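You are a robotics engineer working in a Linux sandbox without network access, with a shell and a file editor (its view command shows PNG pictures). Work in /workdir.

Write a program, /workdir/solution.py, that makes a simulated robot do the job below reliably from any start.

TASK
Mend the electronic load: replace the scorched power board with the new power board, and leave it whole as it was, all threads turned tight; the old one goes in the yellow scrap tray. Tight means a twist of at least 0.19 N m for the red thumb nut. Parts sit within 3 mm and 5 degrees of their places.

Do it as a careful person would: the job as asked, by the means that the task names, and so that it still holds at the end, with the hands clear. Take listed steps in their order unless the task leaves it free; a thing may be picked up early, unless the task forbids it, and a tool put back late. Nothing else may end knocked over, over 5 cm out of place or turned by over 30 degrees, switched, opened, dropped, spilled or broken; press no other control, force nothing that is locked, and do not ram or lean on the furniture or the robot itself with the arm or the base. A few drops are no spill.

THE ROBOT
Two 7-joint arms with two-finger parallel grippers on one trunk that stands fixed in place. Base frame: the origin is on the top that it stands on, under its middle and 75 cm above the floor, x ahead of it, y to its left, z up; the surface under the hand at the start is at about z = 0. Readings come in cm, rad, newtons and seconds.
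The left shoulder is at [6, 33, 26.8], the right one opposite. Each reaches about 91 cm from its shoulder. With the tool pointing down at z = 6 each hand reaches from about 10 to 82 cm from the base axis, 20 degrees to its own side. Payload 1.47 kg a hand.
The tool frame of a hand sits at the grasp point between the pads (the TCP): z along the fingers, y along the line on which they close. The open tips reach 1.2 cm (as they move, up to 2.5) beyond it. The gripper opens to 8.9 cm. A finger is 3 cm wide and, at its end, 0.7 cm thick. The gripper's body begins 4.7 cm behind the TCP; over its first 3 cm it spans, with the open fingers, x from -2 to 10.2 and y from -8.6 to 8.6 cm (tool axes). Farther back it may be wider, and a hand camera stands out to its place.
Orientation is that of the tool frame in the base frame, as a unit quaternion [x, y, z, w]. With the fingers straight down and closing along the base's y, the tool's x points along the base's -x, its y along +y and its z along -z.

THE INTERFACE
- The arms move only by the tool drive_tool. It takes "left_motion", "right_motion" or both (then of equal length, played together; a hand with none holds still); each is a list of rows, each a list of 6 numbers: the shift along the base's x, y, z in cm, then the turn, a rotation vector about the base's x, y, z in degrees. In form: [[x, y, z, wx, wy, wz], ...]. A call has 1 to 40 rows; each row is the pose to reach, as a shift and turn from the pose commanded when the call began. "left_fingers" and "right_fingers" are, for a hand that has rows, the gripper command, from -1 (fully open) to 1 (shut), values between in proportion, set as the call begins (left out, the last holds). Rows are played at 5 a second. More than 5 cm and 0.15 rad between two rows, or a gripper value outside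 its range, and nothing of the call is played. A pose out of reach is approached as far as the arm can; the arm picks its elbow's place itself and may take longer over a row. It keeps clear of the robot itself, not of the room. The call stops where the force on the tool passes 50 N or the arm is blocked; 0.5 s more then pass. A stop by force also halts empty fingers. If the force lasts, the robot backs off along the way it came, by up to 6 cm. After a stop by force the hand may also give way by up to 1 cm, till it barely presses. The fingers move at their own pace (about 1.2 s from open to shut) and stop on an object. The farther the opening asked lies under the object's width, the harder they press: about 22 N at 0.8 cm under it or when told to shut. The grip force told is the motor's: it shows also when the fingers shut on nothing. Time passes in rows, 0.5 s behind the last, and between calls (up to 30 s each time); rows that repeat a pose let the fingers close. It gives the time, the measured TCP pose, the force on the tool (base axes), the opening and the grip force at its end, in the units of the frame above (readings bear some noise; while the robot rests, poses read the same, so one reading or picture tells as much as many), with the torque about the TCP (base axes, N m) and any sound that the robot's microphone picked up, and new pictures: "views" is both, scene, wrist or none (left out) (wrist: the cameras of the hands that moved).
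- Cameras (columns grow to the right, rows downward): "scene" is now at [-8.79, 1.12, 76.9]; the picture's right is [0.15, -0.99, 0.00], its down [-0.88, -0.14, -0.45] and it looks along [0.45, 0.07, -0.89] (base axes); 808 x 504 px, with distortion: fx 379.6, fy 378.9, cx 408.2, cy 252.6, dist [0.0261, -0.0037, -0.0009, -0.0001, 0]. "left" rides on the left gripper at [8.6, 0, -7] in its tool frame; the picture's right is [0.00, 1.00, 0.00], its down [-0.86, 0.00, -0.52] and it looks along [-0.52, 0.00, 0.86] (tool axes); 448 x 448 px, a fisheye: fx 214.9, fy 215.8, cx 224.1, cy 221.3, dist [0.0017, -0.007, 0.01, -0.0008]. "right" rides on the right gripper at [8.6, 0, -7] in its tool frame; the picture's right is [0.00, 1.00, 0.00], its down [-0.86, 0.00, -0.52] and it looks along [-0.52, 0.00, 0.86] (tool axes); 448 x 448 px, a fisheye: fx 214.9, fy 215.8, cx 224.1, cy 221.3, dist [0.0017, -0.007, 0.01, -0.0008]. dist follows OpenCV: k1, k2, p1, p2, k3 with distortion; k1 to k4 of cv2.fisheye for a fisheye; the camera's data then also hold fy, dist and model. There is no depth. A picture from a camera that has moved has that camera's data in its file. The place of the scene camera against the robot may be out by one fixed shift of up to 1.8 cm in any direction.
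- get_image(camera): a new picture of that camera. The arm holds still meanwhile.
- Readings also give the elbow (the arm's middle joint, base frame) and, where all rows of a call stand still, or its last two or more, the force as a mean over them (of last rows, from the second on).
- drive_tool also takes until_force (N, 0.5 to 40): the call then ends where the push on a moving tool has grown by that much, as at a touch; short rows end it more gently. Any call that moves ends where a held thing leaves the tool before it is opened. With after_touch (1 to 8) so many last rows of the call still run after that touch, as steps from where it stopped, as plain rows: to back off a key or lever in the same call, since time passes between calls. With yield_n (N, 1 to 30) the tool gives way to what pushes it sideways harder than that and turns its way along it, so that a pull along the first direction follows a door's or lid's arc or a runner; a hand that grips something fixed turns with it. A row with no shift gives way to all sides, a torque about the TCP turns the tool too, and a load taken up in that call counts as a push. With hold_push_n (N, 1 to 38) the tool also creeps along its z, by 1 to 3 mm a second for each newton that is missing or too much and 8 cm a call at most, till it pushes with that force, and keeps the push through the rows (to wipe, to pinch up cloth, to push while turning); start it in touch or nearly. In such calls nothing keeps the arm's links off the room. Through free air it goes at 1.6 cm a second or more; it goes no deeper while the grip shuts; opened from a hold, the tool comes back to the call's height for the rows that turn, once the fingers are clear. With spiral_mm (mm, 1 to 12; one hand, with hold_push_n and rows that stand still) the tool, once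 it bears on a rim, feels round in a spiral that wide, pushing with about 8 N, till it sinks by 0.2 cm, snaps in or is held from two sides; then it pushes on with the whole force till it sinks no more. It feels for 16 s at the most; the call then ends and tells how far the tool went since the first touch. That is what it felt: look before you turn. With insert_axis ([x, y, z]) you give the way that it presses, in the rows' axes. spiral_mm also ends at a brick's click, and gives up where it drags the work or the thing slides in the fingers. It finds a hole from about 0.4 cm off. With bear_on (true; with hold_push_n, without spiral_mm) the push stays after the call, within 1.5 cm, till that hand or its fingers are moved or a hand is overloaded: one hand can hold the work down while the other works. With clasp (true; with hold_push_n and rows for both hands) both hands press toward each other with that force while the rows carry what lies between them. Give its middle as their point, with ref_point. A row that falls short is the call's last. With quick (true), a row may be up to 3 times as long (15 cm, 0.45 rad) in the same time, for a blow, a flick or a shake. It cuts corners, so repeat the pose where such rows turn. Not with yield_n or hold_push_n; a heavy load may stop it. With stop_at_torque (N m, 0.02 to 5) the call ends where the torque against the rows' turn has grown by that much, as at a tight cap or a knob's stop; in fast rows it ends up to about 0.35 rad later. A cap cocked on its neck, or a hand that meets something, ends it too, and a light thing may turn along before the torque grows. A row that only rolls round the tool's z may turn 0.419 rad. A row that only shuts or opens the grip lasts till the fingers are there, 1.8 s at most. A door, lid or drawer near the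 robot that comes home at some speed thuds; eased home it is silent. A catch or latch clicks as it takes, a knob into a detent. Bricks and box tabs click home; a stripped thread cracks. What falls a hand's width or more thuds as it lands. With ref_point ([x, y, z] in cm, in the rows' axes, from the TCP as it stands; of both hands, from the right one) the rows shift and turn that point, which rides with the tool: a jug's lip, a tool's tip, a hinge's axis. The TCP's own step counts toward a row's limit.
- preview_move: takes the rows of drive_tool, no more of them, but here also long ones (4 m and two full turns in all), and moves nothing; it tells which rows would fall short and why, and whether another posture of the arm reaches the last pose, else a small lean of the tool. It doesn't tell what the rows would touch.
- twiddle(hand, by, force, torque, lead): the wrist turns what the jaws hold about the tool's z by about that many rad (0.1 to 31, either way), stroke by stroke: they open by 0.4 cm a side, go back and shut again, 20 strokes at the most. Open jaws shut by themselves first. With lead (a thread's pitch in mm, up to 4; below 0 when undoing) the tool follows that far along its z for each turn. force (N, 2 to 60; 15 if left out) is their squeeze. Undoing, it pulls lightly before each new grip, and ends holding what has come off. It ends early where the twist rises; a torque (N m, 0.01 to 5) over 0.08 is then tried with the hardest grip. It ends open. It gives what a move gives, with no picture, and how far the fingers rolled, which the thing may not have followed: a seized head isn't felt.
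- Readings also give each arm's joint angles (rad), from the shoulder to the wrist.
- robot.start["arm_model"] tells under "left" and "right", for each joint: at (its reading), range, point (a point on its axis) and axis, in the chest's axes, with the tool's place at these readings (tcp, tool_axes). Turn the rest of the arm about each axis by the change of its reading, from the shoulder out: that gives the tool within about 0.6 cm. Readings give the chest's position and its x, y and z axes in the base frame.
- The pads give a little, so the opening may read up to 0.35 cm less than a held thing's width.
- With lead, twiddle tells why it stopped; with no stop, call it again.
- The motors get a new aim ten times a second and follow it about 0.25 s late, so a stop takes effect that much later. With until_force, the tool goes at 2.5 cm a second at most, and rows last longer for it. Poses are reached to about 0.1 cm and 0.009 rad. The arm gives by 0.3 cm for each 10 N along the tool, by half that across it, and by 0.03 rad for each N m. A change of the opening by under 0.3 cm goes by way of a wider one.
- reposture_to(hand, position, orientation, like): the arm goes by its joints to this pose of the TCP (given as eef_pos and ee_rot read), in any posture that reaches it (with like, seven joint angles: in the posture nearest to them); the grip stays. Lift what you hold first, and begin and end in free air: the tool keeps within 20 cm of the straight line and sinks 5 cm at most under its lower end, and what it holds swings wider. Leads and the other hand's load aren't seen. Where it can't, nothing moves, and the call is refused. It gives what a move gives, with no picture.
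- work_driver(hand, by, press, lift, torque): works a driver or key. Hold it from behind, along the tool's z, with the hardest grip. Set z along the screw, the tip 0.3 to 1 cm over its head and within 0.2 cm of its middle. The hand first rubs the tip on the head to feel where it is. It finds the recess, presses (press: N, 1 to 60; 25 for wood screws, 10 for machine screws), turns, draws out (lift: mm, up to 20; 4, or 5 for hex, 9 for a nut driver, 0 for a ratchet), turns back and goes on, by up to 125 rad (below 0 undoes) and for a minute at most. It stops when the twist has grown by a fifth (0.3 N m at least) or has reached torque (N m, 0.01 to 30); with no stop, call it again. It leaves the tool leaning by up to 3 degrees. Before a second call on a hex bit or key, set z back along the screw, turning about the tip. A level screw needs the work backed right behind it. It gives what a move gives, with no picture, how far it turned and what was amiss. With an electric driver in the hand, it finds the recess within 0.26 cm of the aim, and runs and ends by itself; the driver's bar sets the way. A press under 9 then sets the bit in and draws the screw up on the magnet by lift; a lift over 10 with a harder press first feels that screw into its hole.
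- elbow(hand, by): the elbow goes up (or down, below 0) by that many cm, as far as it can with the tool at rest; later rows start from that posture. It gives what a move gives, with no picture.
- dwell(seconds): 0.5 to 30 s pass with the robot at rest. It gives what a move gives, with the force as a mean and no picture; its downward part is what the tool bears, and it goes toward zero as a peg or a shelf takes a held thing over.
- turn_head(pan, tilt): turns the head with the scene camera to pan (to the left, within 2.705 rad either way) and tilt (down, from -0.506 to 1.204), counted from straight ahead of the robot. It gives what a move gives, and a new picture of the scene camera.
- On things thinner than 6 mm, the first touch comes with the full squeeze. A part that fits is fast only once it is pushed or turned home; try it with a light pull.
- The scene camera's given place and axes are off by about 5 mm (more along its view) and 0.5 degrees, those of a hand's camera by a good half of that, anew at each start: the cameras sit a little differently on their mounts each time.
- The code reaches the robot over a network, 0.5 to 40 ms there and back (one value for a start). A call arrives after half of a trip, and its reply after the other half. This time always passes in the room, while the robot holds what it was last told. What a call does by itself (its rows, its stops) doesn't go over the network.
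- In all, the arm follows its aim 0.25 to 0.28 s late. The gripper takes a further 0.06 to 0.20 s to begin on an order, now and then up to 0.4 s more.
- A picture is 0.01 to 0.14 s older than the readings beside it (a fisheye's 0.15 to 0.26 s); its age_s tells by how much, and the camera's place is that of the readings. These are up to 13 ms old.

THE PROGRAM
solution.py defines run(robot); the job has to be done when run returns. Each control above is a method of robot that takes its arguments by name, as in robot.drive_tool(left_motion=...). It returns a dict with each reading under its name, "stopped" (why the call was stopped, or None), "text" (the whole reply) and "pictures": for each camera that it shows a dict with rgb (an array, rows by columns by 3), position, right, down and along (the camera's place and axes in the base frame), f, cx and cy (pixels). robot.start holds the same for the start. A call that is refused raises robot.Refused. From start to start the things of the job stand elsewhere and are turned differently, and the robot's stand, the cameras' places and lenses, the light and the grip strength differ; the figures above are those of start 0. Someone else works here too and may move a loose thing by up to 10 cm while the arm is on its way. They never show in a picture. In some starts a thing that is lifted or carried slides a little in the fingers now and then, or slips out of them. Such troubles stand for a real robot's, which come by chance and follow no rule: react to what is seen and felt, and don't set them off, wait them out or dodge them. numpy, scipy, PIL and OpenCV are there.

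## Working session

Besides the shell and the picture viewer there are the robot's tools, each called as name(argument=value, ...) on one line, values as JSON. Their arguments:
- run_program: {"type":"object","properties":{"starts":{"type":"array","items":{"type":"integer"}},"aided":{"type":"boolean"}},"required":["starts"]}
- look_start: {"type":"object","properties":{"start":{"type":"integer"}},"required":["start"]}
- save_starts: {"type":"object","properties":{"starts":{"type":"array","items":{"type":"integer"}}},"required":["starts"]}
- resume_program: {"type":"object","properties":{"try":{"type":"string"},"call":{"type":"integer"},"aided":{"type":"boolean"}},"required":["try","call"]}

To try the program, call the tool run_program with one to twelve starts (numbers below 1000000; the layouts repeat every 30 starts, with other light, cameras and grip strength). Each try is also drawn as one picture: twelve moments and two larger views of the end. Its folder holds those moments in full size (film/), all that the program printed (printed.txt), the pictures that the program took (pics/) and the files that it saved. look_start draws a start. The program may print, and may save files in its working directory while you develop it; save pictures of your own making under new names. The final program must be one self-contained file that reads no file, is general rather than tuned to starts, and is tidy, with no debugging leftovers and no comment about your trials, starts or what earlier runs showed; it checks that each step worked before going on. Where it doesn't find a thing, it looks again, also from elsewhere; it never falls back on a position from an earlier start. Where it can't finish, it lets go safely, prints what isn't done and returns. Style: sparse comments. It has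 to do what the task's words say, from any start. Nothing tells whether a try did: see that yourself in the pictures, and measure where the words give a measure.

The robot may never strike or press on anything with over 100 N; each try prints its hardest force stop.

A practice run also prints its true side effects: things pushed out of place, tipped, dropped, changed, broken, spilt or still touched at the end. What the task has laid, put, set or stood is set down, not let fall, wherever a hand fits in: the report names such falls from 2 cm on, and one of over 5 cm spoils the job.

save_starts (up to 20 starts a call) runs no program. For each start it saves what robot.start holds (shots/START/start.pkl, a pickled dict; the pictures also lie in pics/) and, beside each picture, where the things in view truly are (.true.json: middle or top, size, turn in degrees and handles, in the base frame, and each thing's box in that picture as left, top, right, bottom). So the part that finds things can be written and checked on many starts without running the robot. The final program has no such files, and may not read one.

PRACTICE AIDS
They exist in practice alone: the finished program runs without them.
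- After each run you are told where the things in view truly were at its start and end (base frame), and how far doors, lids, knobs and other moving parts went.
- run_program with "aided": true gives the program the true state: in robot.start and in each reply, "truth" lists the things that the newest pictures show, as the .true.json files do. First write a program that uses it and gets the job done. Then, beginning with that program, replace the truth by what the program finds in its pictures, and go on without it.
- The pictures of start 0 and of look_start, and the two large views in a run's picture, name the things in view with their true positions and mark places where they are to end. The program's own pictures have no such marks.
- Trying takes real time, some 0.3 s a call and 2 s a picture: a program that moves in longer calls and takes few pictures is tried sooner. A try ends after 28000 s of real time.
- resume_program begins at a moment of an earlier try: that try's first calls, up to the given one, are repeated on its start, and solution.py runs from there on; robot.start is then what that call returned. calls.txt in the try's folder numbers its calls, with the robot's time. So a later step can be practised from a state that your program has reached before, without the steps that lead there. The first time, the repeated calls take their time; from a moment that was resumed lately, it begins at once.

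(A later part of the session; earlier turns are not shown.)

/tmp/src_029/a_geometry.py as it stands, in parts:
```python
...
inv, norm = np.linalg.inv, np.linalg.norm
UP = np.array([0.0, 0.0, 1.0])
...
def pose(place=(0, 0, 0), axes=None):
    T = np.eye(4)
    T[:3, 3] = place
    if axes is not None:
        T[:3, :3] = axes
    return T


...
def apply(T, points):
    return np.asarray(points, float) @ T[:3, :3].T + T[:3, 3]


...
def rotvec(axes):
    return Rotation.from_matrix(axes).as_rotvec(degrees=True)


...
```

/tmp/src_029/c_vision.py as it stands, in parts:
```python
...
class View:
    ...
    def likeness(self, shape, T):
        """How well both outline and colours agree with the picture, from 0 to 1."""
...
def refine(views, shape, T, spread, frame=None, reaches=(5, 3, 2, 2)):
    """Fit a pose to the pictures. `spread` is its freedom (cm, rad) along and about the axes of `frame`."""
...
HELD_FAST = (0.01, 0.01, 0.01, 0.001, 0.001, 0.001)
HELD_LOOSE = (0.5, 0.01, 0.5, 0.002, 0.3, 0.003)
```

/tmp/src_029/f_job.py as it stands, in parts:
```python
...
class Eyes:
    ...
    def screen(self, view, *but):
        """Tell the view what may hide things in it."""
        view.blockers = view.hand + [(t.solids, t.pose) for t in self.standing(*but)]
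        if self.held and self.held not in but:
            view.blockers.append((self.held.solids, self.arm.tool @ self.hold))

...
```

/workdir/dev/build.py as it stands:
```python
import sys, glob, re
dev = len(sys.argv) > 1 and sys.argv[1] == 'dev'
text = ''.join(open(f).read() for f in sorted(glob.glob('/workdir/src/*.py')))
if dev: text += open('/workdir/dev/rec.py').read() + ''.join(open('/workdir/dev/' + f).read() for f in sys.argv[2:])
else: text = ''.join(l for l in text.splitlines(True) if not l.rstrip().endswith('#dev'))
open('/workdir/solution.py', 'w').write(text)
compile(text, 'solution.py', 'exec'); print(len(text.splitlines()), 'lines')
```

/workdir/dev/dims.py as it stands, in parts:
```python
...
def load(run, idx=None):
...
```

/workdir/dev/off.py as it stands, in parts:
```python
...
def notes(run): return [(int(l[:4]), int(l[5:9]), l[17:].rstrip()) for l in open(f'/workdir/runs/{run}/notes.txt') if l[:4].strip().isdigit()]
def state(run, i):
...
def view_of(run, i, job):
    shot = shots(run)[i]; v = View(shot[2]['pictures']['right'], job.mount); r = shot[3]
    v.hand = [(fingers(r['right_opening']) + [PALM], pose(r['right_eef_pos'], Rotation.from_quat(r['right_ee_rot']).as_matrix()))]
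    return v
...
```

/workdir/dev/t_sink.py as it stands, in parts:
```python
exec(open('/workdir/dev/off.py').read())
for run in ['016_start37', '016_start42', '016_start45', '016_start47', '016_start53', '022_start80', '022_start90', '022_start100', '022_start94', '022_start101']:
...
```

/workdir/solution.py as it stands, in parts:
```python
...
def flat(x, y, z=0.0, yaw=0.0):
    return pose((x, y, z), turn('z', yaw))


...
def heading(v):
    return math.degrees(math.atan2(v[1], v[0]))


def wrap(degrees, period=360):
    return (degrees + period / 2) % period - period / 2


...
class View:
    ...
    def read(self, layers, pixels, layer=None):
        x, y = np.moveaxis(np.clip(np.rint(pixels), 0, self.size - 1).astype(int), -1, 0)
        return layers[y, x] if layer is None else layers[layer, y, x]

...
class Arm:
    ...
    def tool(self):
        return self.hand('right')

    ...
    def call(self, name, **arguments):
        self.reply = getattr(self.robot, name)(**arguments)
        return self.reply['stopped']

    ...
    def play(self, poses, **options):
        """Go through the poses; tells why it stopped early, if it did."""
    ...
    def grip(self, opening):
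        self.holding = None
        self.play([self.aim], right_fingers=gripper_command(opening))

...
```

```bash
cd /workdir; echo 161; grep -v " go \[" runs/029_start161/notes.txt | sed -n '/STEP screw on the left nut/,$p' | cut -c1-300 | head -90;  grep -B10 -A12 "met something above" runs/029_start161/notes.txt | cut -c1-220
```

```text
161
 548   52  749.8 STEP screw on the left nut
 549   52  749.8 arc left nut [   0.   -261.94   26.06]
 550   52  749.8 grasp left nut [300   0   0   0]
 551   52  749.8 travel 0 10 top 14.7
 555   53  755.2 spot left nut [1.03] [30.99  6.   -0.  ] -6.0 0.06
 561   53  760.9 travel 0 24 top 14.6
 563   54  766.7 hold left nut [0.75 0.87] [-0.08 -0.    0.06] [-0.    2.34  0.  ]
 563   54  766.7 spot load [0.95] [36.02 19.01  0.  ] -0.8 0.06
 565   54  769.5 touch 0.67 [-0.48 -0.04]
 574   54  785.9 stroke 8.87 None [-2.8, 0.1, 0.5] [0.02, 0.02, 0.02]
 580   54  796.9 stroke 8.77 None [-0.8, -0.7, -0.1] [0.0, -0.05, 0.03]
 586   54  807.7 stroke 8.67 None [-2.5, -0.9, 2.4] [-0.04, 0.02, 0.0]
 592   54  818.4 stroke 8.57 None [-1.3, 2.0, 0.3] [0.08, 0.03, 0.01]
 598   54  829.3 stroke 8.47 None [0.4, 2.5, 0.2] [0.03, -0.03, -0.01]
 604   54  840.0 stroke 8.4 None [-0.4, -0.7, 0.2] [-0.08, -0.04, -0.02]
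 621   54  856.6 twists [-0.04 -0.01 -0.04  0.02  0.06 -0.02  0.05  0.06  0.02  0.05  0.05  0.    0.03] 20.9
 625   54  862.3 stroke 8.4 stopped in row 3 (right hand): the torque grew by the amount asked; th [0.6, -1.3, -0.4] [-0.05, -0.01, -0.07]
 641   54  876.0 twists [-0.04 -0.01 -0.04  0.02  0.06 -0.02  0.05  0.06  0.02  0.05  0.05  0.    0.03  0.09  0.1   0.17  0.21  0.21  0.26  0.2   0.17  0.11  0.1   0.06 -0.02  0.17] 20.7
 645   54  880.6 stroke 8.4 stopped in row 2 (right hand): the torque grew by the amount asked; th [-0.3, -1.1, 0.5] [-0.02, -0.02, -0.08]
 661   54  894.9 twists [-0.04 -0.01 -0.04  0.02  0.06 -0.02  0.05  0.06  0.02  0.05  0.05  0.    0.03  0.09  0.1   0.17  0.21  0.21  0.26  0.2   0.17  0.11  0.1   0.06 -0.02  0.17  0.11  0.16  0.1   0.08  0.1   0.17  0.22
  0.22  0.17  0.08  0.07  0.03  0.17] 20.9
 665   54  900.4 stroke 8.4 stopped in row 2 (right hand): the torque grew by the amount asked; th [0.9, 0.6, -0.1] [0.03, -0.07, 0.0]
 681   54  915.4 twists [-0.04 -0.01 -0.04  0.02  0.06 -0.02  0.05  0.06  0.02  0.05  0.05  0.    0.03  0.09  0.1   0.17  0.21  0.21  0.26  0.2   0.17  0.11  0.1   0.06 -0.02  0.17  0.11  0.16  0.1   0.08  0.1   0.17  0.22
  0.22  0.17  0.08  0.07  0.03  0.17  0.21  0.12  0.04  0.04  0.05  0.2   0.22  0.22  0.22  0.15  0.08  0.09  0.05] 20.8
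 685   54  921.5 stroke 8.4 stopped in row 2 (right hand): the torque grew by the amount asked; th [0.4, 1.9, -0.6] [-0.01, -0.01, -0.04]
 701   54  936.0 twists [-0.04 -0.01 -0.04  0.02  0.06 -0.02  0.05  0.06  0.02  0.05  0.05  0.    0.03  0.09  0.1   0.17  0.21  0.21  0.26  0.2   0.17  0.11  0.1   0.06 -0.02  0.17  0.11  0.16  0.1   0.08  0.1   0.17  0.22
  0.22  0.17  0.08  0.07  0.03  0.17  0.21  0.12  0.04  0.04  0.05  0.2   0.22  0.22  0.22  0.15  0.08  0.09  0.05  0.23  0.15  0.13  0.05  0.04  0.13  0.22  0.22  0.13  0.13  0.08  0.06  0.05] 20.7
 705   54  941.8 stroke 8.4 stopped in row 2 (right hand): the torque grew by the amount asked; th [0.4, 1.7, 0.1] [0.01, -0.02, -0.03]
 721   54  955.1 twists [-0.04 -0.01 -0.04  0.02  0.06 -0.02  0.05  0.06  0.02  0.05  0.05  0.    0.03  0.09  0.1   0.17  0.21  0.21  0.26  0.2   0.17  0.11  0.1   0.06 -0.02  0.17  0.11  0.16  0.1   0.08  0.1   0.17  0.22
  0.22  0.17  0.08  0.07  0.03  0.17  0.21  0.12  0.04  0.04  0.05  0.2   0.22  0.22  0.22  0.15  0.08  0.09  0.05  0.23  0.15  0.13  0.05  0.04  0.13  0.22  0.22  0.13  0.13  0.08  0.06  0.05  0.22
  0.18  0.09  0.11  0.02  0.11  0.21  0.24  0.13  0.18  0.09  0.12  0.02] 21.0
 721   54  955.1 TROUBLE left nut the left nut does not get tight
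 724   54  958.4 arc left nut [   0.  -261.9   26.1]
 724   54  958.4 grasp left nut [26.1  0. ]
 725   54  958.4 travel 0 8 top 14.7
 727   55  961.0 spot load [0.95] [36.05 19.09  0.  ] -0.3 0.14
 731   55  966.3 stroke 8.4 stopped in row 2 (right hand): the torque grew by the amount asked; th [0.6, -2.1, -0.1] [0.01, 0.0, 0.01]
 747   55  979.7 twists [0.21 0.22 0.14 0.13 0.05 0.06 0.22 0.22 0.15 0.14 0.13 0.12 0.08] 20.8
 751   55  985.1 stroke 8.4 stopped in row 2 (right hand): the torque grew by the amount asked; th [-0.6, -0.6, -0.9] [-0.07, 0.03, 0.0]
 767   55  998.5 twists [0.21 0.22 0.14 0.13 0.05 0.06 0.22 0.22 0.15 0.14 0.13 0.12 0.08 0.24 0.26 0.15 0.15 0.06 0.03 0.14 0.25 0.23 0.18 0.17 0.13 0.09] 20.7
 771   55 1003.5 stroke 8.4 stopped in row 2 (right hand): the torque grew by the amount asked; th [-0.2, -0.4, -0.1] [0.02, -0.07, -0.03]
 787   55 1016.9 twists [0.21 0.22 0.14 0.13 0.05 0.06 0.22 0.22 0.15 0.14 0.13 0.12 0.08 0.24 0.26 0.15 0.15 0.06 0.03 0.14 0.25 0.23 0.18 0.17 0.13 0.09 0.28 0.22 0.16 0.17 0.12 0.03 0.15 0.24 0.19 0.2  0.2  0.15 0.06] 20.9
 791   56 1021.2 spot load [0.93] [36.01 19.1   0.  ] -0.3 0.08
 791   56 1021.2 seat left nut 0.93 [-0.04  0.01  0.07] [0.27 0.41 0.03]
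 793   56 1023.5 travel 0 15 top 20.0
 368   38  516.8 lower right spacer True 0.02 [0.08 0.64]
 371   38  520.9 go [37.41 13.36 12.09] -271 err [-0.12  0.44  0.  ] [ 0.02  0.14 -0.1 ] None
 372   39  520.9 spot load [0.85] [36.06 19.07  0.  ] -0.1 0.1
 372   39  520.9 seat right spacer 0.7 [0.04 0.03 0.05] [0.45 0.   0.01]
 372   39  520.9 STEP fit the left spacer
 374   39  520.9 grasp left spacer [300   0   0   0]
 375   39  520.9 travel 0 30 top 12.7
 377   39  528.8 go [27.1 -1.   6.4] -60 err [-0.12  0.73  0.43] [0.06 0.1  0.27] None
 378   40  528.8 spot left spacer [0.81] [27.09 -0.96 -0.  ] -1.2 0.05
 379   40  530.0 go [27.09 -0.96  5.9 ] -60 err [-0.12  0.15  0.63] [0.16 0.04 0.17] None
 380   40  532.1 TROUBLE left spacer the fingers met something above the left spacer
 381   40  534.3 hunt left spacer
 383   40  534.3 travel 0 7 top 16.0
 384   40  536.7 go [30.51  2.59 16.  ] -20 err [-0.8  -0.09  0.3 ] [ 0.11 -0.02  0.19] None
 387   41  536.7 travel 0 13 top 16.0
 388   41  540.4 go [22.18 -1.3  16.  ] -110 err [ 0.01  0.06 -0.3 ] [ 0.09  0.07 -0.11] None
 389   42  540.4 fallen left spacer [(0.49, 0, 27.1, -1.0, 0.0), (0.48, 0, 27.1, -1.0, 0.0), (0.28, 1, 31.1, 11.7, 4.5), (0.17, 1, 27.3, -1.6, 0.0), (0.16, 0, 18.0, 6.1, 1.8), (0.14, 1, 26.8, -1.5, -0.0)]
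 391   42  540.4 travel 0 13 top 16.0
 392   42  545.4 go [23.67 -4.5  16.  ] -200 err [ 0.57  0.3  -0.2 ] [ 0.36  0.05 -0.04] None
 393   43  545.4 fallen left spacer [(0.57, 0, 27.1, -1.0, -0.0), (0.57, 0, 27.1, -1.0, -0.0), (0.28, 1, 31.1, 11.7, 4.5), (0.21, 0, 35.8, 13.1, 5.7), (0.16, 1, 27.3, -1.6, 0.0), (0.14, 1, 26.9, -1.6, -0.0)]
 395   43  545.4 grasp left spacer [300   0   0   0]
 396   43  545.4 travel 0 20 top 16.0
 397   43  552.5 go [27.08 -0.95  7.51] -54 err [-0.32  0.34 -0.43] [-0.15 -0.05  0.  ] None
```

```bash
cd /workdir; cat dev/off.py; cat dev/rec.py; grep -l twiddle runs/*/calls.txt | head; grep -h "out of reach, approached" runs/*/notes.txt | cut -c18-220 | sort | uniq | head -20; sed -n 783,792p runs/029_start161/calls.txt; grep -n "101[5-9]\.[0-9] s" runs/029_start161/calls.txt
```

```text
exec(open('/workdir/dev/replay.py').read())
import os
START0 = pickle.load(open('/workdir/shots/0/start.pkl', 'rb'))
NAMES = {'nut': 'red thumb nut', 'spacer': 'white spacer', 'fan': 'cooling fan', 'sink': 'heat sink', 'scorched': 'scorched power board', 'new': 'new power board', 'tray': 'yellow scrap tray', 'load': 'electronic load'}
_cache = {}
def shots(run):
    if run not in _cache: _cache.clear(); _cache[run] = pickle.load(open(f'/workdir/runs/{run}/shots.pkl', 'rb'))
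    return _cache[run]
def notes(run): return [(int(l[:4]), int(l[5:9]), l[17:].rstrip()) for l in open(f'/workdir/runs/{run}/notes.txt') if l[:4].strip().isdigit()]
def state(run, i):
    sh = shots(run); shot = sh[i]
    class R: pass
    r = R(); r.start = START0; job = Job(r); st = shot[2]['state']; job.mount = st['mount']
    def put(st):
        for t in (job.load, job.tray, *job.parts):
            e = st['poses'][t.name]; t.pose, t.seated = e[:2]
            if len(e) > 2: t.form, t.lost = t.forms[min(e[2], len(t.forms) - 1)], e[3]
    job.arm.reply = sh[0][3]; put(sh[1][2]['state'])
    v = View(sh[0][2]['pictures']['scene']); v.hand = []
    job.bench = Bench(v, job.standing(), job.limbs())
    job.arm.reply = shot[3]; put(st); job.hold = st['hold']; job.held = next((p for p in job.parts if p.name == st['held']), None)
    return job
def view_of(run, i, job):
    shot = shots(run)[i]; v = View(shot[2]['pictures']['right'], job.mount); r = shot[3]
    v.hand = [(fingers(r['right_opening']) + [PALM], pose(r['right_eef_pos'], Rotation.from_quat(r['right_ee_rot']).as_matrix()))]
    return v
def truths(run, i, name):
    n = next(v for a, v in NAMES.items() if a in name)
    return [x for x in shots(run)[i][2]['truth'] or [] if x['name'] == n and 'centre' in x]
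def hunts(run):
    out, first = [], None
    for call, shot, text in notes(run):
        if text.startswith('hunt'): first = shot + 1
        if text.startswith('fallen'): out.append((run, text[7:text.index(' [')], first, shot, text))
    return out


# ---- practice recorder ----
import pickle as _pk, traceback as _tb, time as _time
np.set_printoptions(precision=2, suppress=True, linewidth=200)
JOB, _NOTES, _REC, LIMIT, DROPS = [], [], [], [1600], [0, 0]
def note(*a):
    r = _REC[0]
    _NOTES.append('%4d %4d %6.1f ' % (len(r.log), len(r.shots) - 1, r.last['clock']) + ' '.join(str(x) for x in a))
class _Rec:
    def __init__(s, robot):
        s._r = robot; s.start = robot.start; s.Refused = robot.Refused; s.log = []; s.shots = []; s.last = robot.start; s.drops = 0; s.rng = np.random.default_rng(int(abs(robot.start['right_eef_pos'][0] * 1000 + robot.start['left_eef_pos'][1] * 100)))
    def __getattr__(s, name):
        f = getattr(s._r, name)
        def g(**k):
            if s.last['clock'] > LIMIT[0]: raise RuntimeError('practice time limit')
            try: r = s.maybe_drop(f, k) if name == 'drive_tool' else f(**k)
            except s.Refused as e:
                s.log.append((name, k, 'REFUSED ' + str(e))); note('REFUSED', name, e); raise
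            lite = {a: b for a, b in r.items() if a not in ('pictures', 'truth', 'text')}
            if name not in ('get_image', 'preview_move'): s.last = r
            s.log.append((name, k, lite if name != 'preview_move' else r['text']))
            odd = [a for a in lite if a not in s.start and not any(w in a for w in ('mean force', 'joints allow', 'taken', 'stopped in'))]
            if odd and name != 'preview_move': note('ODD', [(a, lite[a]) for a in odd])
            if name == 'get_image':
                j = JOB[0] if JOB else None
                state = j and dict(mount=j.mount, held=j.held and j.held.name, hold=j.hold, poses={t.name: (t.pose, t.seated, t.forms.index(t.form), t.lost) for t in (j.load, j.tray, *j.parts)})
                if r.get('truth') and j and j.bench: s.compare(j, r['truth'])
                for cam in r['pictures']:
                    s.shots.append((_NOTES[-1][17:] if _NOTES else '', cam, {'pictures': r['pictures'], 'truth': r.get('truth'), 'call': len(s.log), 'state': state}, {a: b for a, b in s.last.items() if a not in ('pictures', 'truth', 'text', 'arm_model')}))
            return r
        return g
    def compare(s, j, truth):
        names = {'nut': 'red thumb nut', 'spacer': 'white spacer', 'fan': 'cooling fan', 'sink': 'heat sink', 'scorched': 'scorched power board', 'new': 'new power board', 'tray': 'yellow scrap tray'}
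        out = []
        for t in (j.tray, *j.parts):
            if t.pose is None: continue
            T = j.arm.tool @ j.hold if t is j.held else t.pose
            m = apply(T, t.shape.middle); n = next(v for a, v in names.items() if a in t.name)
            c = [x for x in truth if x['name'] == n and 'centre' in x]
            if not c: continue
            x = min(c, key=lambda x: norm(x['centre'] - m)); d = x['centre'] - m
            if t.round and norm(d) > 3 and not t.lost: continue
            dy = wrap(x['yaw'] + 90 - heading(T[:, 0]), t.period) if not t.round else 0
            if t is j.held: out.append(('HELD', t.name, d @ j.arm.tool[:3, :3], round(dy), x['tilt'], round(tilt(T))))
            elif t.lost or norm(d) > (0.6 if t in (j.tray, j.new) and not t.seated else 0.2) or abs(dy) > 2.5 or x['tilt'] > 2: out.append(('LOST' if t.lost else 'off', t.name, np.array(x['centre']) if t.lost else d, round(dy), x['tilt']))
        if out: note('TRUE', str(out).replace('array', '').replace("'", '').replace(' ', ''))
    def maybe_drop(s, f, k):
        j = JOB[0]; rows = k.get('right_motion', [])
        if not (DROPS[0] and j.held and j.arm.holding and len(rows) > 6 and 'until_force' not in k and 'stop_at_torque' not in k and (j.arm.tool @ j.hold)[2, 3] > 0.7 and norm(rows[-1][:3]) > 3): return f(**k)
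        if s.rng.random() > DROPS[0] or s.drops >= DROPS[1]: return f(**k)
        s.drops += 1; n = int(s.rng.integers(2, len(rows) - 1))
        f(**{**k, 'right_motion': rows[:n]})
        step = [float(a - b) for a, b in zip(rows[n][:3], rows[n - 1][:3])] + [0, 0, 0]
        f(right_motion=[[a * t for a in step] for t in (0.3, 0.8, 1.3, 1.3)], right_fingers=gripper_command(j.width + 0.7))
        r = dict(f(right_motion=[[0] * 6], right_fingers=1.0)); r['stopped'] = 'the held thing left the tool'
        note('TEST DROP', j.held.name, r['right_eef_pos'])
        return r
    def save(s):
        _pk.dump(s.shots, open('shots.pkl', 'wb')); _pk.dump(({a: b for a, b in s.start.items() if a != 'pictures'}, s.log), open('log.pkl', 'wb'))
        open('notes.txt', 'w').write('\n'.join(_NOTES) + '\n')
_run = run
def run(robot):
    r = _Rec(robot); _REC[:] = [r]
    try: _run(r)
    except Exception:
        note(_tb.format_exc()); print(_tb.format_exc()[-400:])
    finally: r.save()
runs/005_start0/calls.txt
runs/014_start26/calls.txt
runs/014_start30/calls.txt
runs/014_start31/calls.txt
ODD [('right hand out of reach, approached as far as the arm can', 'row 1 (row 1: the arm is stretched; short by 0.4 cm and 0.0 rad)')]
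ODD [('right hand out of reach, approached as far as the arm can', 'row 1 (row 1: the arm would meet the other arm; short by 0.3 cm and 0.0 rad)')]
ODD [('right hand out of reach, approached as far as the arm can', 'row 1 (row 1: the arm would meet the other arm; short by 0.4 cm and 0.0 rad)')]
ODD [('right hand out of reach, approached as far as the arm can', 'row 1 (row 1: the arm would meet the other arm; short by 1.3 cm and 0.0 rad)')]
ODD [('right hand out of reach, approached as far as the arm can', 'row 1 (row 1: the arm would meet the other arm; short by 2.5 cm and 0.0 rad)')]
ODD [('right hand out of reach, approached as far as the arm can', 'row 18 (row 18: the arm would meet the other arm; short by 1.2 cm and 0.157 rad)')]
ODD [('right hand out of reach, approached as far as the arm can', 'row 2 (row 2: the arm is stretched; short by 0.3 cm and 0.0 rad)')]
ODD [('right hand out of reach, approached as far as the arm can', 'row 2 (row 2: the arm is stretched; short by 0.4 cm and 0.0 rad)')]
ODD [('right hand out of reach, approached as far as the arm can', 'row 2 (row 2: the arm would meet the other arm; short by 0.7 cm and 0.0 rad)')]
ODD [('right hand out of reach, approached as far as the arm can', 'row 7 (row 7: the arm would meet the other arm; short by 0.3 cm and 0.0 rad)')]
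ODD [('right hand out of reach, approached as far as the arm can', 'row 7 (row 7: the arm would meet the other arm; short by 0.8 cm and 0.122 rad)')]
783 1013.8 s drive_tool
784 1014.6 s drive_tool
785 1015.4 s drive_tool
786 1016.1 s drive_tool
787 1016.9 s drive_tool
788 1018.3 s drive_tool
789 1020.1 s drive_tool
790 1021.2 s drive_tool
791 1021.3 s get_image
792 1023.5 s drive_tool
785:785 1015.4 s drive_tool
786:786 1016.1 s drive_tool
787:787 1016.9 s drive_tool
788:788 1018.3 s drive_tool
```

```bash
cd /workdir; cat > /tmp/a.py <<'EOF'
import pickle, numpy as np
np.set_printoptions(precision=2, suppress=True, linewidth=200)
st, log = pickle.load(open('runs/029_start157/log.pkl','rb'))
for i in range(668, 673):
    n,k,r = log[i]
    if n=='drive_tool': print(i+1, len(k['right_motion']), np.array(k['right_motion'][-5:]), {a:r[a] for a in r if a in('clock','right_eef_pos','stopped','right_joint angles','right_elbow') or 'reach' in a or 'stopped' in a or 'row' in a})
    else: print(i+1, n, r[:200])
st, log = pickle.load(open('runs/029_start161/log.pkl','rb'))
for i in range(378, 381):
    n,k,r = log[i]
    if n=='drive_tool': print(i+1, len(k['right_motion']), np.array(k['right_motion'][-1:]), {a:r[a] for a in r if 'left' not in a and 'chest' not in a})
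import glob
for run in ('005_start0','014_start26','014_start30','014_start31'):
    try: st, log = pickle.load(open(f'runs/{run}/log.pkl','rb'))
    except Exception as e: print(e); continue
    for n,k,r in log:
        if n=='twiddle': print(run, k, r if isinstance(r,str) else {a:r[a] for a in r if 'left' not in a and 'chest' not in a and 'joint' not in a and 'elbow' not in a and 'head' not in a})
EOF
python3 /tmp/a.py | cut -c1-700
```

```text
669 preview_move every row is in reach
670 40 [[ 10.75   4.23  10.43  -0.04  -0.03 -19.29]
 [ 11.02   5.77  10.31  -0.04  -0.03 -19.29]
 [ 11.29   7.31  10.01  -0.04  -0.03 -19.29]
 [ 11.56   8.84   9.85  -0.04  -0.03 -19.29]
 [ 11.82  10.38   9.85  -0.04  -0.03 -19.29]] {'stopped': None, 'clock': 945.9, 'right_eef_pos': [32.06, 31.29, 14.27], 'right_joint angles': [-1.649, -1.0, 2.423, 0.946, 0.707, 1.37, -1.555], 'right_elbow': [11.35, -6.49, 39.5]}
671 5 [[ 0.27  1.54  0.   -0.   -0.   -0.  ]
 [ 0.54  3.08  0.   -0.   -0.   -0.  ]
 [ 0.54  3.08 -0.68 -0.   -0.   -0.  ]
 [ 0.54  3.08 -0.68 -0.   -0.   -0.  ]
 [ 0.54  3.08 -0.68 -0.   -0.   -0.  ]] {'stopped': None, 'clock': 946.8, 'right_eef_pos': [32.56, 34.05, 14.33], 'right_joint angles': [-1.873, -1.26, 2.487, 0.361, 0.721, 1.569, -1.398], 'right_elbow': [17.79, -6.04, 32.03], 'right hand out of reach, approached as far as the arm can': 'row 2 (row 2: the arm is stretched; short by 0.3 cm and 0.0 rad)'}
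672 2 [[-0.21 -1.29 -0.06 -0.13  0.08  0.15]
 [-0.48 -2.82 -0.06 -0.13  0.08  0.15]] {'stopped': None, 'clock': 947.7, 'right_eef_pos': [32.11, 31.13, 14.09], 'right_joint angles': [-1.627, -1.009, 2.377, 0.958, 0.745, 1.375, -1.573], 'right_elbow': [11.13, -6.6, 39.35]}
673 8 [[0.   0.   1.5  0.   0.   0.  ]
 [0.   0.   1.88 0.   0.   0.  ]
 [0.   0.   2.25 0.   0.   0.  ]
 [0.   0.   2.62 0.   0.   0.  ]
 [0.   0.   3.   0.   0.   0.  ]] {'stopped': None, 'clock': 949.8, 'right_eef_pos': [32.16, 31.14, 17.23], 'right_joint angles': [-1.651, -0.995, 2.367, 0.885, 0.737, 1.449, -1.55], 'right_elbow': [11.96, -6.8, 39.73]}
379 3 [[-0.01  0.03 -0.51 -0.01 -0.02 -0.07]] {'stopped': None, 'clock': 530.0, 'right_eef_pos': [27.08, -0.94, 5.96], 'right_ee_rot': [0.501, 0.866, 0.001, -0.001], 'right_wrist_force': [1.0, 0.0, -0.2], 'right_mean force': [-0.18, 0.02, 0.08], 'right_ft_torque': [-0.02, 0.02, -0.02], 'right_opening': 3.4, 'right_grip_force': 0.0, 'right_joint angles': [0.642, 0.04, 0.342, 2.559, -0.023, 0.545, -1.089], 'right_elbow': [9.46, -27.66, 55.9], "right joints allow a turn about the tool's z of": [4.014, -1.92], 'head pan, tilt': [0.353, 1.121]}
380 7 [[ 0.   -0.   -2.52  0.    0.    0.  ]] {'stopped': "stopped in row 7 (right hand): the force on the tool changed by as much as was asked; the commanded pose now lies on the row's line, as far along as the tool got", 'clock': 532.1, 'right_eef_pos': [27.09, -1.0, 3.67], 'right_ee_rot': [0.5, 0.866, 0.001, 0.0], 'right_wrist_force': [-0.8, -0.4, 1.1], 'right_ft_torque': [0.0, -0.02, -0.01], 'right_opening': 3.4, 'right_grip_force': 0.1, 'right_joint angles': [0.644, 0.112, 0.333, 2.567, -0.079, 0.468, -1.049], 'right_elbow': [11.62, -26.63, 55.0], "right joints allow a turn about the tool's z of": [4.189, -2.094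], 'head pan, tilt': [0.353, 1.121], 'stopped in row 7 (right hand)': "the f
381 8 [[0. 0. 3. 0. 0. 0.]] {'stopped': None, 'clock': 534.3, 'right_eef_pos': [27.08, -0.97, 6.53], 'right_ee_rot': [0.501, 0.866, 0.001, 0.0], 'right_wrist_force': [0.3, 0.4, -0.6], 'right_ft_torque': [0.01, -0.02, 0.0], 'right_opening': 3.4, 'right_grip_force': 0.1, 'right_joint angles': [0.639, 0.021, 0.349, 2.557, -0.01, 0.562, -1.096], 'right_elbow': [9.2, -28.5, 56.05], "right joints allow a turn about the tool's z of": [4.014, -1.92], 'head pan, tilt': [0.353, 1.121]}
[Errno 2] No such file or directory: 'runs/005_start0/log.pkl'
014_start26 {'hand': 'right', 'by': 3.0, 'force': 15, 'torque': 0.26, 'lead': 1.25} {'stopped': 'the twist at the wrist rose to the torque asked for', 'clock': 156.7, 'right_eef_pos': [37.39, 13.44, 11.67], 'right_ee_rot': [0.624, 0.781, -0.001, 0.0], 'right_wrist_force': [-1.4, 0.9, 0.3], 'right_mean force': [-0.09, -0.16, -0.14], 'right_ft_torque': [0.01, -0.02, 0.01], 'right_opening': 3.89, 'right_grip_force': 0.1, 'fingers rolled': 1.449, 'strokes': 3}
014_start30 {'hand': 'right', 'by': 3.0, 'force': 15, 'torque': 0.26, 'lead': 1.25} {'stopped': 'the twist at the wrist rose to the torque asked for', 'clock': 154.8, 'right_eef_pos': [37.36, 13.4, 11.66], 'right_ee_rot': [0.607, 0.795, 0.0, 0.001], 'right_wrist_force': [0.2, -0.1, 0.1], 'right_mean force': [0.0, 0.01, 0.04], 'right_ft_torque': [-0.01, 0.01, -0.01], 'right_opening': 3.89, 'right_grip_force': 0.2, 'fingers rolled': 1.1, 'strokes': 3}
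014_start31 {'hand': 'right', 'by': 3.0, 'force': 15, 'torque': 0.26, 'lead': 1.25} {'stopped': None, 'clock': 150.0, 'right_eef_pos': [37.45, 13.4, 11.77], 'right_ee_rot': [0.993, 0.121, 0.0, 0.0], 'right_wrist_force': [-0.2, 0.3, -0.1], 'right_mean force': [-0.39, 0.08, 0.24], 'right_ft_torque': [0.01, 0.01, -0.01], 'right_opening': 3.89, 'right_grip_force': 0.0, 'fingers rolled': 3.002, 'strokes': 2}
```

```bash
cd /workdir; cp solution.py /tmp/solution_029.py; cat > /tmp/exp_tail.py <<'EOF'


def run(robot):
    np.set_printoptions(precision=2, suppress=True, linewidth=220)
    class A(Arm):
        def __init__(s, robot):
            s.robot, s.reply = robot, robot.start; s.aim = s.tool; s.holding = None
    arm = A(robot)
    centre = arm.tool[:3, 3].copy(); home = arm.tool
    def swing(deg, per):
        n = max(1, math.ceil(abs(deg) / per)); start = arm.aim
        return [flat(*centre[:2], 0, deg * t) @ flat(*-centre[:2]) @ start for t in np.arange(1, n + 1) / n]
    def yaw(): return wrap(heading(arm.aim[:, 0]) - heading(home[:, 0]))
    def back(to=30):
        arm.grip(3.45); arm.play(swing(to - yaw(), 20)); arm.play([flat(*centre[:2], 0, to) @ flat(*-centre[:2]) @ home] * 2); arm.grip(0)
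    def tz(): return arm.reply['right_ft_torque'][2]
    back()
    prof = []
    for i in range(36):
        arm.play(swing(-2, 2)); prof.append(tz())
    print('2 deg steps', np.array(prof), arm.reply['right_grip_force'])
    back()
    for i in range(30):
        arm.play(swing(-2, 2))
        if tz() > 0.2 and i > 3: break
    d = []
    for i in range(25):
        arm.play([arm.aim]); d.append(tz())
    print('decay', np.array(d))
    for per in (2, 8, 22):
        for th in (0.2, 0.24, 0.28, 0.32, 0.38):
            back(40); y = yaw()
            s = arm.play(swing(-76, per), stop_at_torque=th)
            print('per', per, 'threshold', th, 'stopped' if s else 'not stopped', round(yaw() - y), tz())
    for th in (0.22, 0.26, 0.3, 0.35):
        back(0); arm.grip(3.45)
        arm.call('twiddle', hand='right', by=2.5, force=60, torque=th, lead=1.25); arm.aim = arm.tool
        print('twiddle', th, arm.reply['stopped'], arm.reply.get('fingers rolled'), arm.reply.get('strokes'), arm.reply['right_eef_pos'])
EOF
python3 dev/build.py; cat /tmp/exp_tail.py >> solution.py; python3 -c "compile(open('solution.py').read(),'s','exec')"
```

```text
1693 lines
```

resume_program(try="029_start161", call=787)

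```text
start 161: the program ran to its end; ended at 1277 s after 174 calls; force stops 0; side effects: none; picture: runs/030_start161/film.png
truly, at the start (base frame, cm): new power board middle [17.8, 20.8, 0.9], turned -137.0 degrees; heat sink middle [37.4, 19.0, 6.5], turned -90.0 degrees; cooling fan middle [37.4, 19.0, 9.0], turned -90.0 degrees; red thumb nut middle [37.4, 24.6, 9.4], turned -90.0 degrees; red thumb nut middle [37.4, 13.4, 9.4], turned -90.0 degrees; scorched power board middle [36.0, 19.0, 5.5], turned -90.0 degrees; scrap top [43.0, 4.0, 0.4], turned -90.0 degrees; orange cube relay middle [40.5, -8.9, 2.9], turned -90.0 degrees; yellow scrap tray middle [43.0, 4.0, 1.4], turned -90.0 degrees; round buzzer middle [45.5, -8.9, 1.9], turned -90.0 degrees; red driver module middle [35.5, -8.9, 2.1], turned -90.0 degrees; purple driver module middle [45.5, -14.1, 2.1], turned -90.0 degrees; three-way terminal middle [40.5, -14.1, 2.1], turned -90.0 degrees; blue cube relay middle [30.5, -8.9, 2.9], turned -90.0 degrees; electronic load middle [36.0, 19.0, 4.6], turned -90.0 degrees; four-way terminal middle [35.5, -14.1, 2.1], turned -90.0 degrees
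truly, at the end (base frame, cm): new power board middle [36.0, 19.0, 5.5], turned -91.0 degrees; heat sink middle [37.5, 19.0, 6.5], turned -91.0 degrees; cooling fan middle [37.4, 19.0, 9.0], turned -90.0 degrees; red thumb nut middle [37.5, 24.6, 9.4], turned 154.0 degrees; red thumb nut middle [37.4, 13.4, 9.4], turned -101.0 degrees; scorched power board middle [44.4, 4.1, 1.3], turned -90.0 degrees; scrap top [43.0, 4.0, 0.4], turned -90.0 degrees; electronic load middle [36.1, 19.0, 4.6], turned -90.0 degrees; yellow scrap tray middle [43.0, 4.0, 1.4], turned -90.0 degrees; electronic load leaflet middle [63.8, 23.4, 13.3], turned -83.0 degrees; orange cube relay middle [40.5, -8.9, 2.9], turned -90.0 degrees; red driver module middle [35.5, -8.9, 2.1], turned -90.0 degrees; blue cube relay middle [30.5, -8.9, 2.9], turned -90.0 degrees; round buzzer middle [45.5, -8.9, 1.9], turned -90.0 degrees; blue cube relay middle [25.5, -8.9, 2.9], turned -90.0 degrees; foam pad middle [35.5, -11.5, 0.8], turned -90.0 degrees
2 deg steps [ 0.06  0.06  0.12  0.15  0.25  0.21  0.13  0.21  0.23  0.19  0.15  0.15  0.13  0.1   0.12  0.1   0.05  0.    0.18  0.26  0.17  0.19  0.21  0.17  0.21  0.19  0.14  0.16  0.08  0.14  0.07 -0.04  0.03  0.1   0.23  0.21] 20.7
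decay [0.22 0.16 0.15 0.11 0.1  0.14 0.11 0.06 0.09 0.04 0.07 0.02 0.02 0.04 0.06 0.08 0.09 0.02 0.04 0.05 0.06 0.05 0.09 0.07 0.05]
per 2 threshold 0.2 stopped -2 -0.11
per 2 threshold 0.24 stopped -22 -0.16
per 2 threshold 0.28 stopped -24 -0.07
per 2 threshold 0.32 not stopped -76 0.06
per 2 threshold 0.38 not stopped -76 0.0
per 8 threshold 0.2 stopped -25 -0.07
per 8 threshold 0.24 stopped -26 0.02
per 8 threshold 0.28 not stopped -76 0.08
per 8 threshold 0.32 not stopped -76 0.08
per 8 threshold 0.38 not stopped -76 0.08
per 22 threshold 0.2 stopped -3 -0.07
per 22 threshold 0.24 stopped -27 -0.04
per 22 threshold 0.28 not stopped -76 0.02
per 22 threshold 0.32 not stopped -76 0.03
per 22 threshold 0.38 not stopped -76 0.11
twiddle 0.22 the twist at the wrist rose to the torque asked for 0.035 2 [37.54, 24.52, 11.81]
twiddle 0.26 the twist at the wrist rose to the torque asked for 0.017 2 [37.55, 24.56, 11.78]
twiddle 0.3 None 2.496 3 [37.64, 24.74, 11.71]
twiddle 0.35 None 2.496 2 [37.46, 24.58, 11.77]
```

```bash
cd /workdir; python3 dev/build.py dev >/dev/null; cat > /tmp/t_hold.py <<'EOF'
exec(open('/workdir/dev/off.py').read())
import sys, glob
np.set_printoptions(precision=2, suppress=True, linewidth=220)
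for run in sys.argv[1:]:
    for call, shot, text in notes(run):
        if not text.startswith('hold'): continue
        job = state(run, shot); view = view_of(run, shot, job); part, tool = job.held, job.arm.tool
        if part is None: continue
        job.screen(view, part); pads = tool @ pose(UP * 2)
        kept = view.likeness(part.shape, refine([view], part.shape, tool @ job.hold, HELD_FAST, pads))
        old = refine([view], part.shape, tool @ job.hold, HELD_LOOSE, pads, (10, 6, 4, 2, 2))
        c = [old] + [refine([view], part.shape, tool @ pose((x, 0, z)) @ job.hold, (0.3, 0.01, 0.3, 0.002, 0.08, 0.003), pads, (6, 4, 2, 2)) for x, z in ((0, 0), (0, 0.35), (0, 0.7), (0.35, 0.2), (-0.35, 0.2))]
        L = np.array([view.likeness(part.shape, T) for T in c]); T = c[L.argmax()]
        d = (inv(tool) @ T - job.hold)[:3, 3]; r = rotvec((inv(tool) @ T @ inv(job.hold))[:3, :3])[1]
        mid = apply(inv(tool) @ T, part.shape.middle) - apply(job.hold, part.shape.middle)
        print(run[4:], shot, part.name.replace(' ', '_'), 'kept %.2f old %.2f best %.2f gain %.2f' % (kept, L[0], L.max(), L.max() - kept), mid, '%.1f' % r, flush=True)
EOF
ls -d runs/028_* runs/029_* | xargs -n1 basename | xargs -P 6 -n 2 timeout 500 python3 /tmp/t_hold.py > /tmp/hold.txt 2>&1; wc -l /tmp/hold.txt; awk '$11>0.13' /tmp/hold.txt | sort -k3,3 -k11,11n
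```

```text
399 /tmp/hold.txt
start157 52 fan kept 0.51 old 0.67 best 0.68 gain 0.17 [ 0.1  -0.04  0.04] 0.2
start145 42 fan kept 0.15 old 0.67 best 0.68 gain 0.53 [-0.02  0.    0.35] 0.2
start139 23 heat_sink kept 0.63 old 0.78 best 0.78 gain 0.16 [ 0.14  0.   -0.04] -0.1
start139 33 heat_sink kept 0.43 old 0.63 best 0.63 gain 0.20 [-0.14  0.02 -0.  ] 0.4
start133 32 heat_sink kept 0.37 old 0.58 best 0.58 gain 0.21 [ 0.16  0.02 -0.05] -1.6
start125 45 heat_sink kept 0.33 old 0.57 best 0.57 gain 0.24 [ 0.16  0.02 -0.01] 0.7
start160 35 heat_sink kept 0.42 old 0.66 best 0.66 gain 0.24 [ 0.24 -0.03 -0.07] -5.5
start153 37 heat_sink kept 0.45 old 0.73 best 0.73 gain 0.28 [0.15 0.03 0.01] -0.8
start150 35 heat_sink kept 0.42 old 0.71 best 0.71 gain 0.30 [ 0.22 -0.03 -0.04] -0.1
start146 36 heat_sink kept 0.27 old 0.65 best 0.65 gain 0.38 [0.12 0.02 0.22] -0.7
start146 42 heat_sink kept 0.25 old 0.44 best 0.70 gain 0.45 [0.08 0.01 0.46] -0.9
start160 32 heat_sink kept 0.22 old 0.42 best 0.71 gain 0.49 [ 0.12 -0.03  0.58] 0.4
start160 33 heat_sink kept 0.23 old 0.43 best 0.72 gain 0.49 [ 0.12 -0.02  0.58] 0.3
start146 43 heat_sink kept 0.19 old 0.70 best 0.70 gain 0.52 [0.14 0.01 0.42] -0.1
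start160 34 heat_sink kept 0.16 old 0.44 best 0.68 gain 0.52 [ 0.19 -0.03  0.51] -0.6
start133 8 left_nut kept 0.49 old 0.63 best 0.63 gain 0.14 [-0.02  0.01  0.13] 3.4
start153 8 left_nut kept 0.66 old 0.80 best 0.80 gain 0.14 [-0.08 -0.    0.15] 1.7
start160 8 left_nut kept 0.30 old 0.42 best 0.44 gain 0.14 [-0.08  0.01 -0.03] 2.6
start122 8 left_nut kept 0.59 old 0.74 best 0.74 gain 0.15 [-0.17 -0.    0.16] 3.0
start126 8 left_nut kept 0.44 old 0.59 best 0.59 gain 0.15 [-0.25 -0.01  0.19] 0.8
start133 51 left_nut kept 0.52 old 0.66 best 0.67 gain 0.15 [-0.06  0.02  0.19] 2.4
start145 8 left_nut kept 0.47 old 0.62 best 0.62 gain 0.16 [-0.   -0.    0.12] 2.1
start166 8 left_nut kept 0.48 old 0.63 best 0.64 gain 0.16 [-0.24 -0.01  0.18] 1.9
start138 48 left_nut kept 0.45 old 0.62 best 0.62 gain 0.17 [ 0.1  -0.03 -0.01] 2.7
start138 8 left_nut kept 0.36 old 0.53 best 0.54 gain 0.17 [-0.34 -0.02  0.23] 1.0
start144 8 left_nut kept 0.41 old 0.55 best 0.58 gain 0.17 [-0.02  0.02  0.11] 1.4
start159 49 left_nut kept 0.39 old 0.56 best 0.56 gain 0.18 [-0.15 -0.02  0.22] 1.6
start159 8 left_nut kept 0.38 old 0.56 best 0.57 gain 0.19 [-0.26 -0.03  0.16] 1.8
start141 50 left_nut kept 0.51 old 0.77 best 0.78 gain 0.26 [-0.   -0.01  0.13] 1.6
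start166 51 left_nut kept 0.47 old 0.74 best 0.74 gain 0.27 [-0.   -0.02  0.11] 2.3
start158 47 left_nut kept 0.37 old 0.63 best 0.65 gain 0.29 [-0.1   0.01 -0.05] 1.6
start148 8 left_nut kept 0.18 old 0.62 best 0.62 gain 0.44 [-0.2  -0.01 -0.04] 1.5
start122 17 left_spacer kept 0.05 old 0.18 best 0.18 gain 0.14 [0.16 0.   0.32] 1.4
start157 49 left_spacer kept 0.13 old 0.30 best 0.30 gain 0.17 [ 0.83 -0.01 -1.09] -5.9
start157 18 left_spacer kept 0.26 old 0.48 best 0.48 gain 0.22 [ 0.04 -0.02  0.08] -0.8
start154 31 new_board kept 0.58 old 0.71 best 0.71 gain 0.14 [0.   0.02 0.07] -1.0
start149 29 new_board kept 0.69 old 0.83 best 0.83 gain 0.15 [ 0.04 -0.01  0.06] -0.8
start150 32 new_board kept 0.60 old 0.74 best 0.74 gain 0.15 [-0.11 -0.02  0.08] -1.7
start161 32 new_board kept 0.51 old 0.66 best 0.66 gain 0.15 [ 0.1  -0.03 -0.02] 1.5
start149 30 new_board kept 0.70 old 0.86 best 0.86 gain 0.16 [ 0.04 -0.01  0.04] -0.9
start149 31 new_board kept 0.69 old 0.87 best 0.87 gain 0.17 [ 0.04 -0.02  0.04] -0.8
start151 31 new_board kept 0.39 old 0.57 best 0.57 gain 0.18 [-0.21  0.    0.49] 3.3
start161 31 new_board kept 0.49 old 0.68 best 0.68 gain 0.20 [ 0.1  -0.02  0.  ] 0.8
start151 30 new_board kept 0.37 old 0.55 best 0.58 gain 0.22 [-0.23  0.    0.5 ] 2.8
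start151 29 new_board kept 0.38 old 0.61 best 0.61 gain 0.23 [-0.16  0.01  0.45] 3.5
start161 30 new_board kept 0.49 old 0.72 best 0.72 gain 0.23 [ 0.09 -0.    0.05] 0.5
start125 35 new_board kept 0.26 old 0.53 best 0.54 gain 0.28 [0.21 0.01 0.16] 1.0
start144 29 new_board kept 0.38 old 0.64 best 0.67 gain 0.29 [-0.13  0.01  0.34] 2.7
start125 34 new_board kept 0.21 old 0.26 best 0.51 gain 0.30 [0.23 0.01 0.18] 1.7
start144 30 new_board kept 0.40 old 0.66 best 0.70 gain 0.30 [-0.54  0.01  0.59] 0.4
start144 31 new_board kept 0.45 old 0.74 best 0.74 gain 0.30 [-0.15  0.01  0.24] 0.8
start157 35 new_board kept 0.50 old 0.84 best 0.85 gain 0.34 [ 0.18 -0.02 -0.03] 0.7
start125 33 new_board kept 0.18 old 0.35 best 0.57 gain 0.39 [0.17 0.02 0.29] 1.6
start125 32 new_board kept 0.20 old 0.39 best 0.61 gain 0.41 [0.14 0.02 0.36] 1.1
start146 32 new_board kept 0.32 old 0.90 best 0.91 gain 0.58 [-0.27 -0.01  0.09] -1.4
start144 11 right_nut kept 0.31 old 0.45 best 0.45 gain 0.14 [0.09 0.01 0.04] 1.8
start153 49 right_nut kept 0.64 old 0.79 best 0.79 gain 0.15 [-0.12  0.03  0.  ] 2.4
start159 46 right_nut kept 0.55 old 0.71 best 0.71 gain 0.16 [ 0.01 -0.03  0.08] 1.1
start148 11 right_nut kept 0.43 old 0.64 best 0.65 gain 0.22 [-0.1  -0.02  0.18] 3.6
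start159 11 right_nut kept 0.33 old 0.54 best 0.55 gain 0.22 [-0.29 -0.03  0.2 ] 2.4
start154 48 right_nut kept 0.38 old 0.68 best 0.69 gain 0.31 [-0.09  0.02 -0.06] 2.4
start166 48 right_nut kept 0.23 old 0.60 best 0.62 gain 0.39 [ 0.1  -0.02  0.09] 0.9
start159 20 right_spacer kept 0.20 old 0.34 best 0.35 gain 0.14 [-0.01 -0.02  0.1 ] -1.9
start138 20 right_spacer kept 0.26 old 0.40 best 0.40 gain 0.15 [-0.01 -0.01  0.1 ] -1.5
start138 36 right_spacer kept 0.08 old 0.23 best 0.24 gain 0.16 [-0.14 -0.   -0.01] 0.4
start148 20 right_spacer kept 0.09 old 0.25 best 0.25 gain 0.17 [ 0.09 -0.01  0.04] -1.1
start153 29 scorched_board kept 0.56 old 0.60 best 0.74 gain 0.18 [-0.2   0.01  0.3 ] 0.5
start150 26 scorched_board kept 0.60 old 0.68 best 0.79 gain 0.19 [-0.05 -0.    0.3 ] 3.3
start157 30 scorched_board kept 0.42 old 0.61 best 0.65 gain 0.23 [-0.18  0.    0.43] 10.6
start153 30 scorched_board kept 0.47 old 0.74 best 0.75 gain 0.28 [-0.22  0.02  0.31] 0.5
start157 29 scorched_board kept 0.45 old 0.72 best 0.74 gain 0.28 [-0.21 -0.01  0.45] 14.2
start157 31 scorched_board kept 0.43 old 0.74 best 0.74 gain 0.32 [-0.15  0.    0.41] 12.3
start157 27 scorched_board kept 0.37 old 0.55 best 0.71 gain 0.34 [-0.04  0.    0.68] 0.3
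start157 28 scorched_board kept 0.26 old 0.53 best 0.72 gain 0.46 [-0.02  0.01  0.65] -0.0
```

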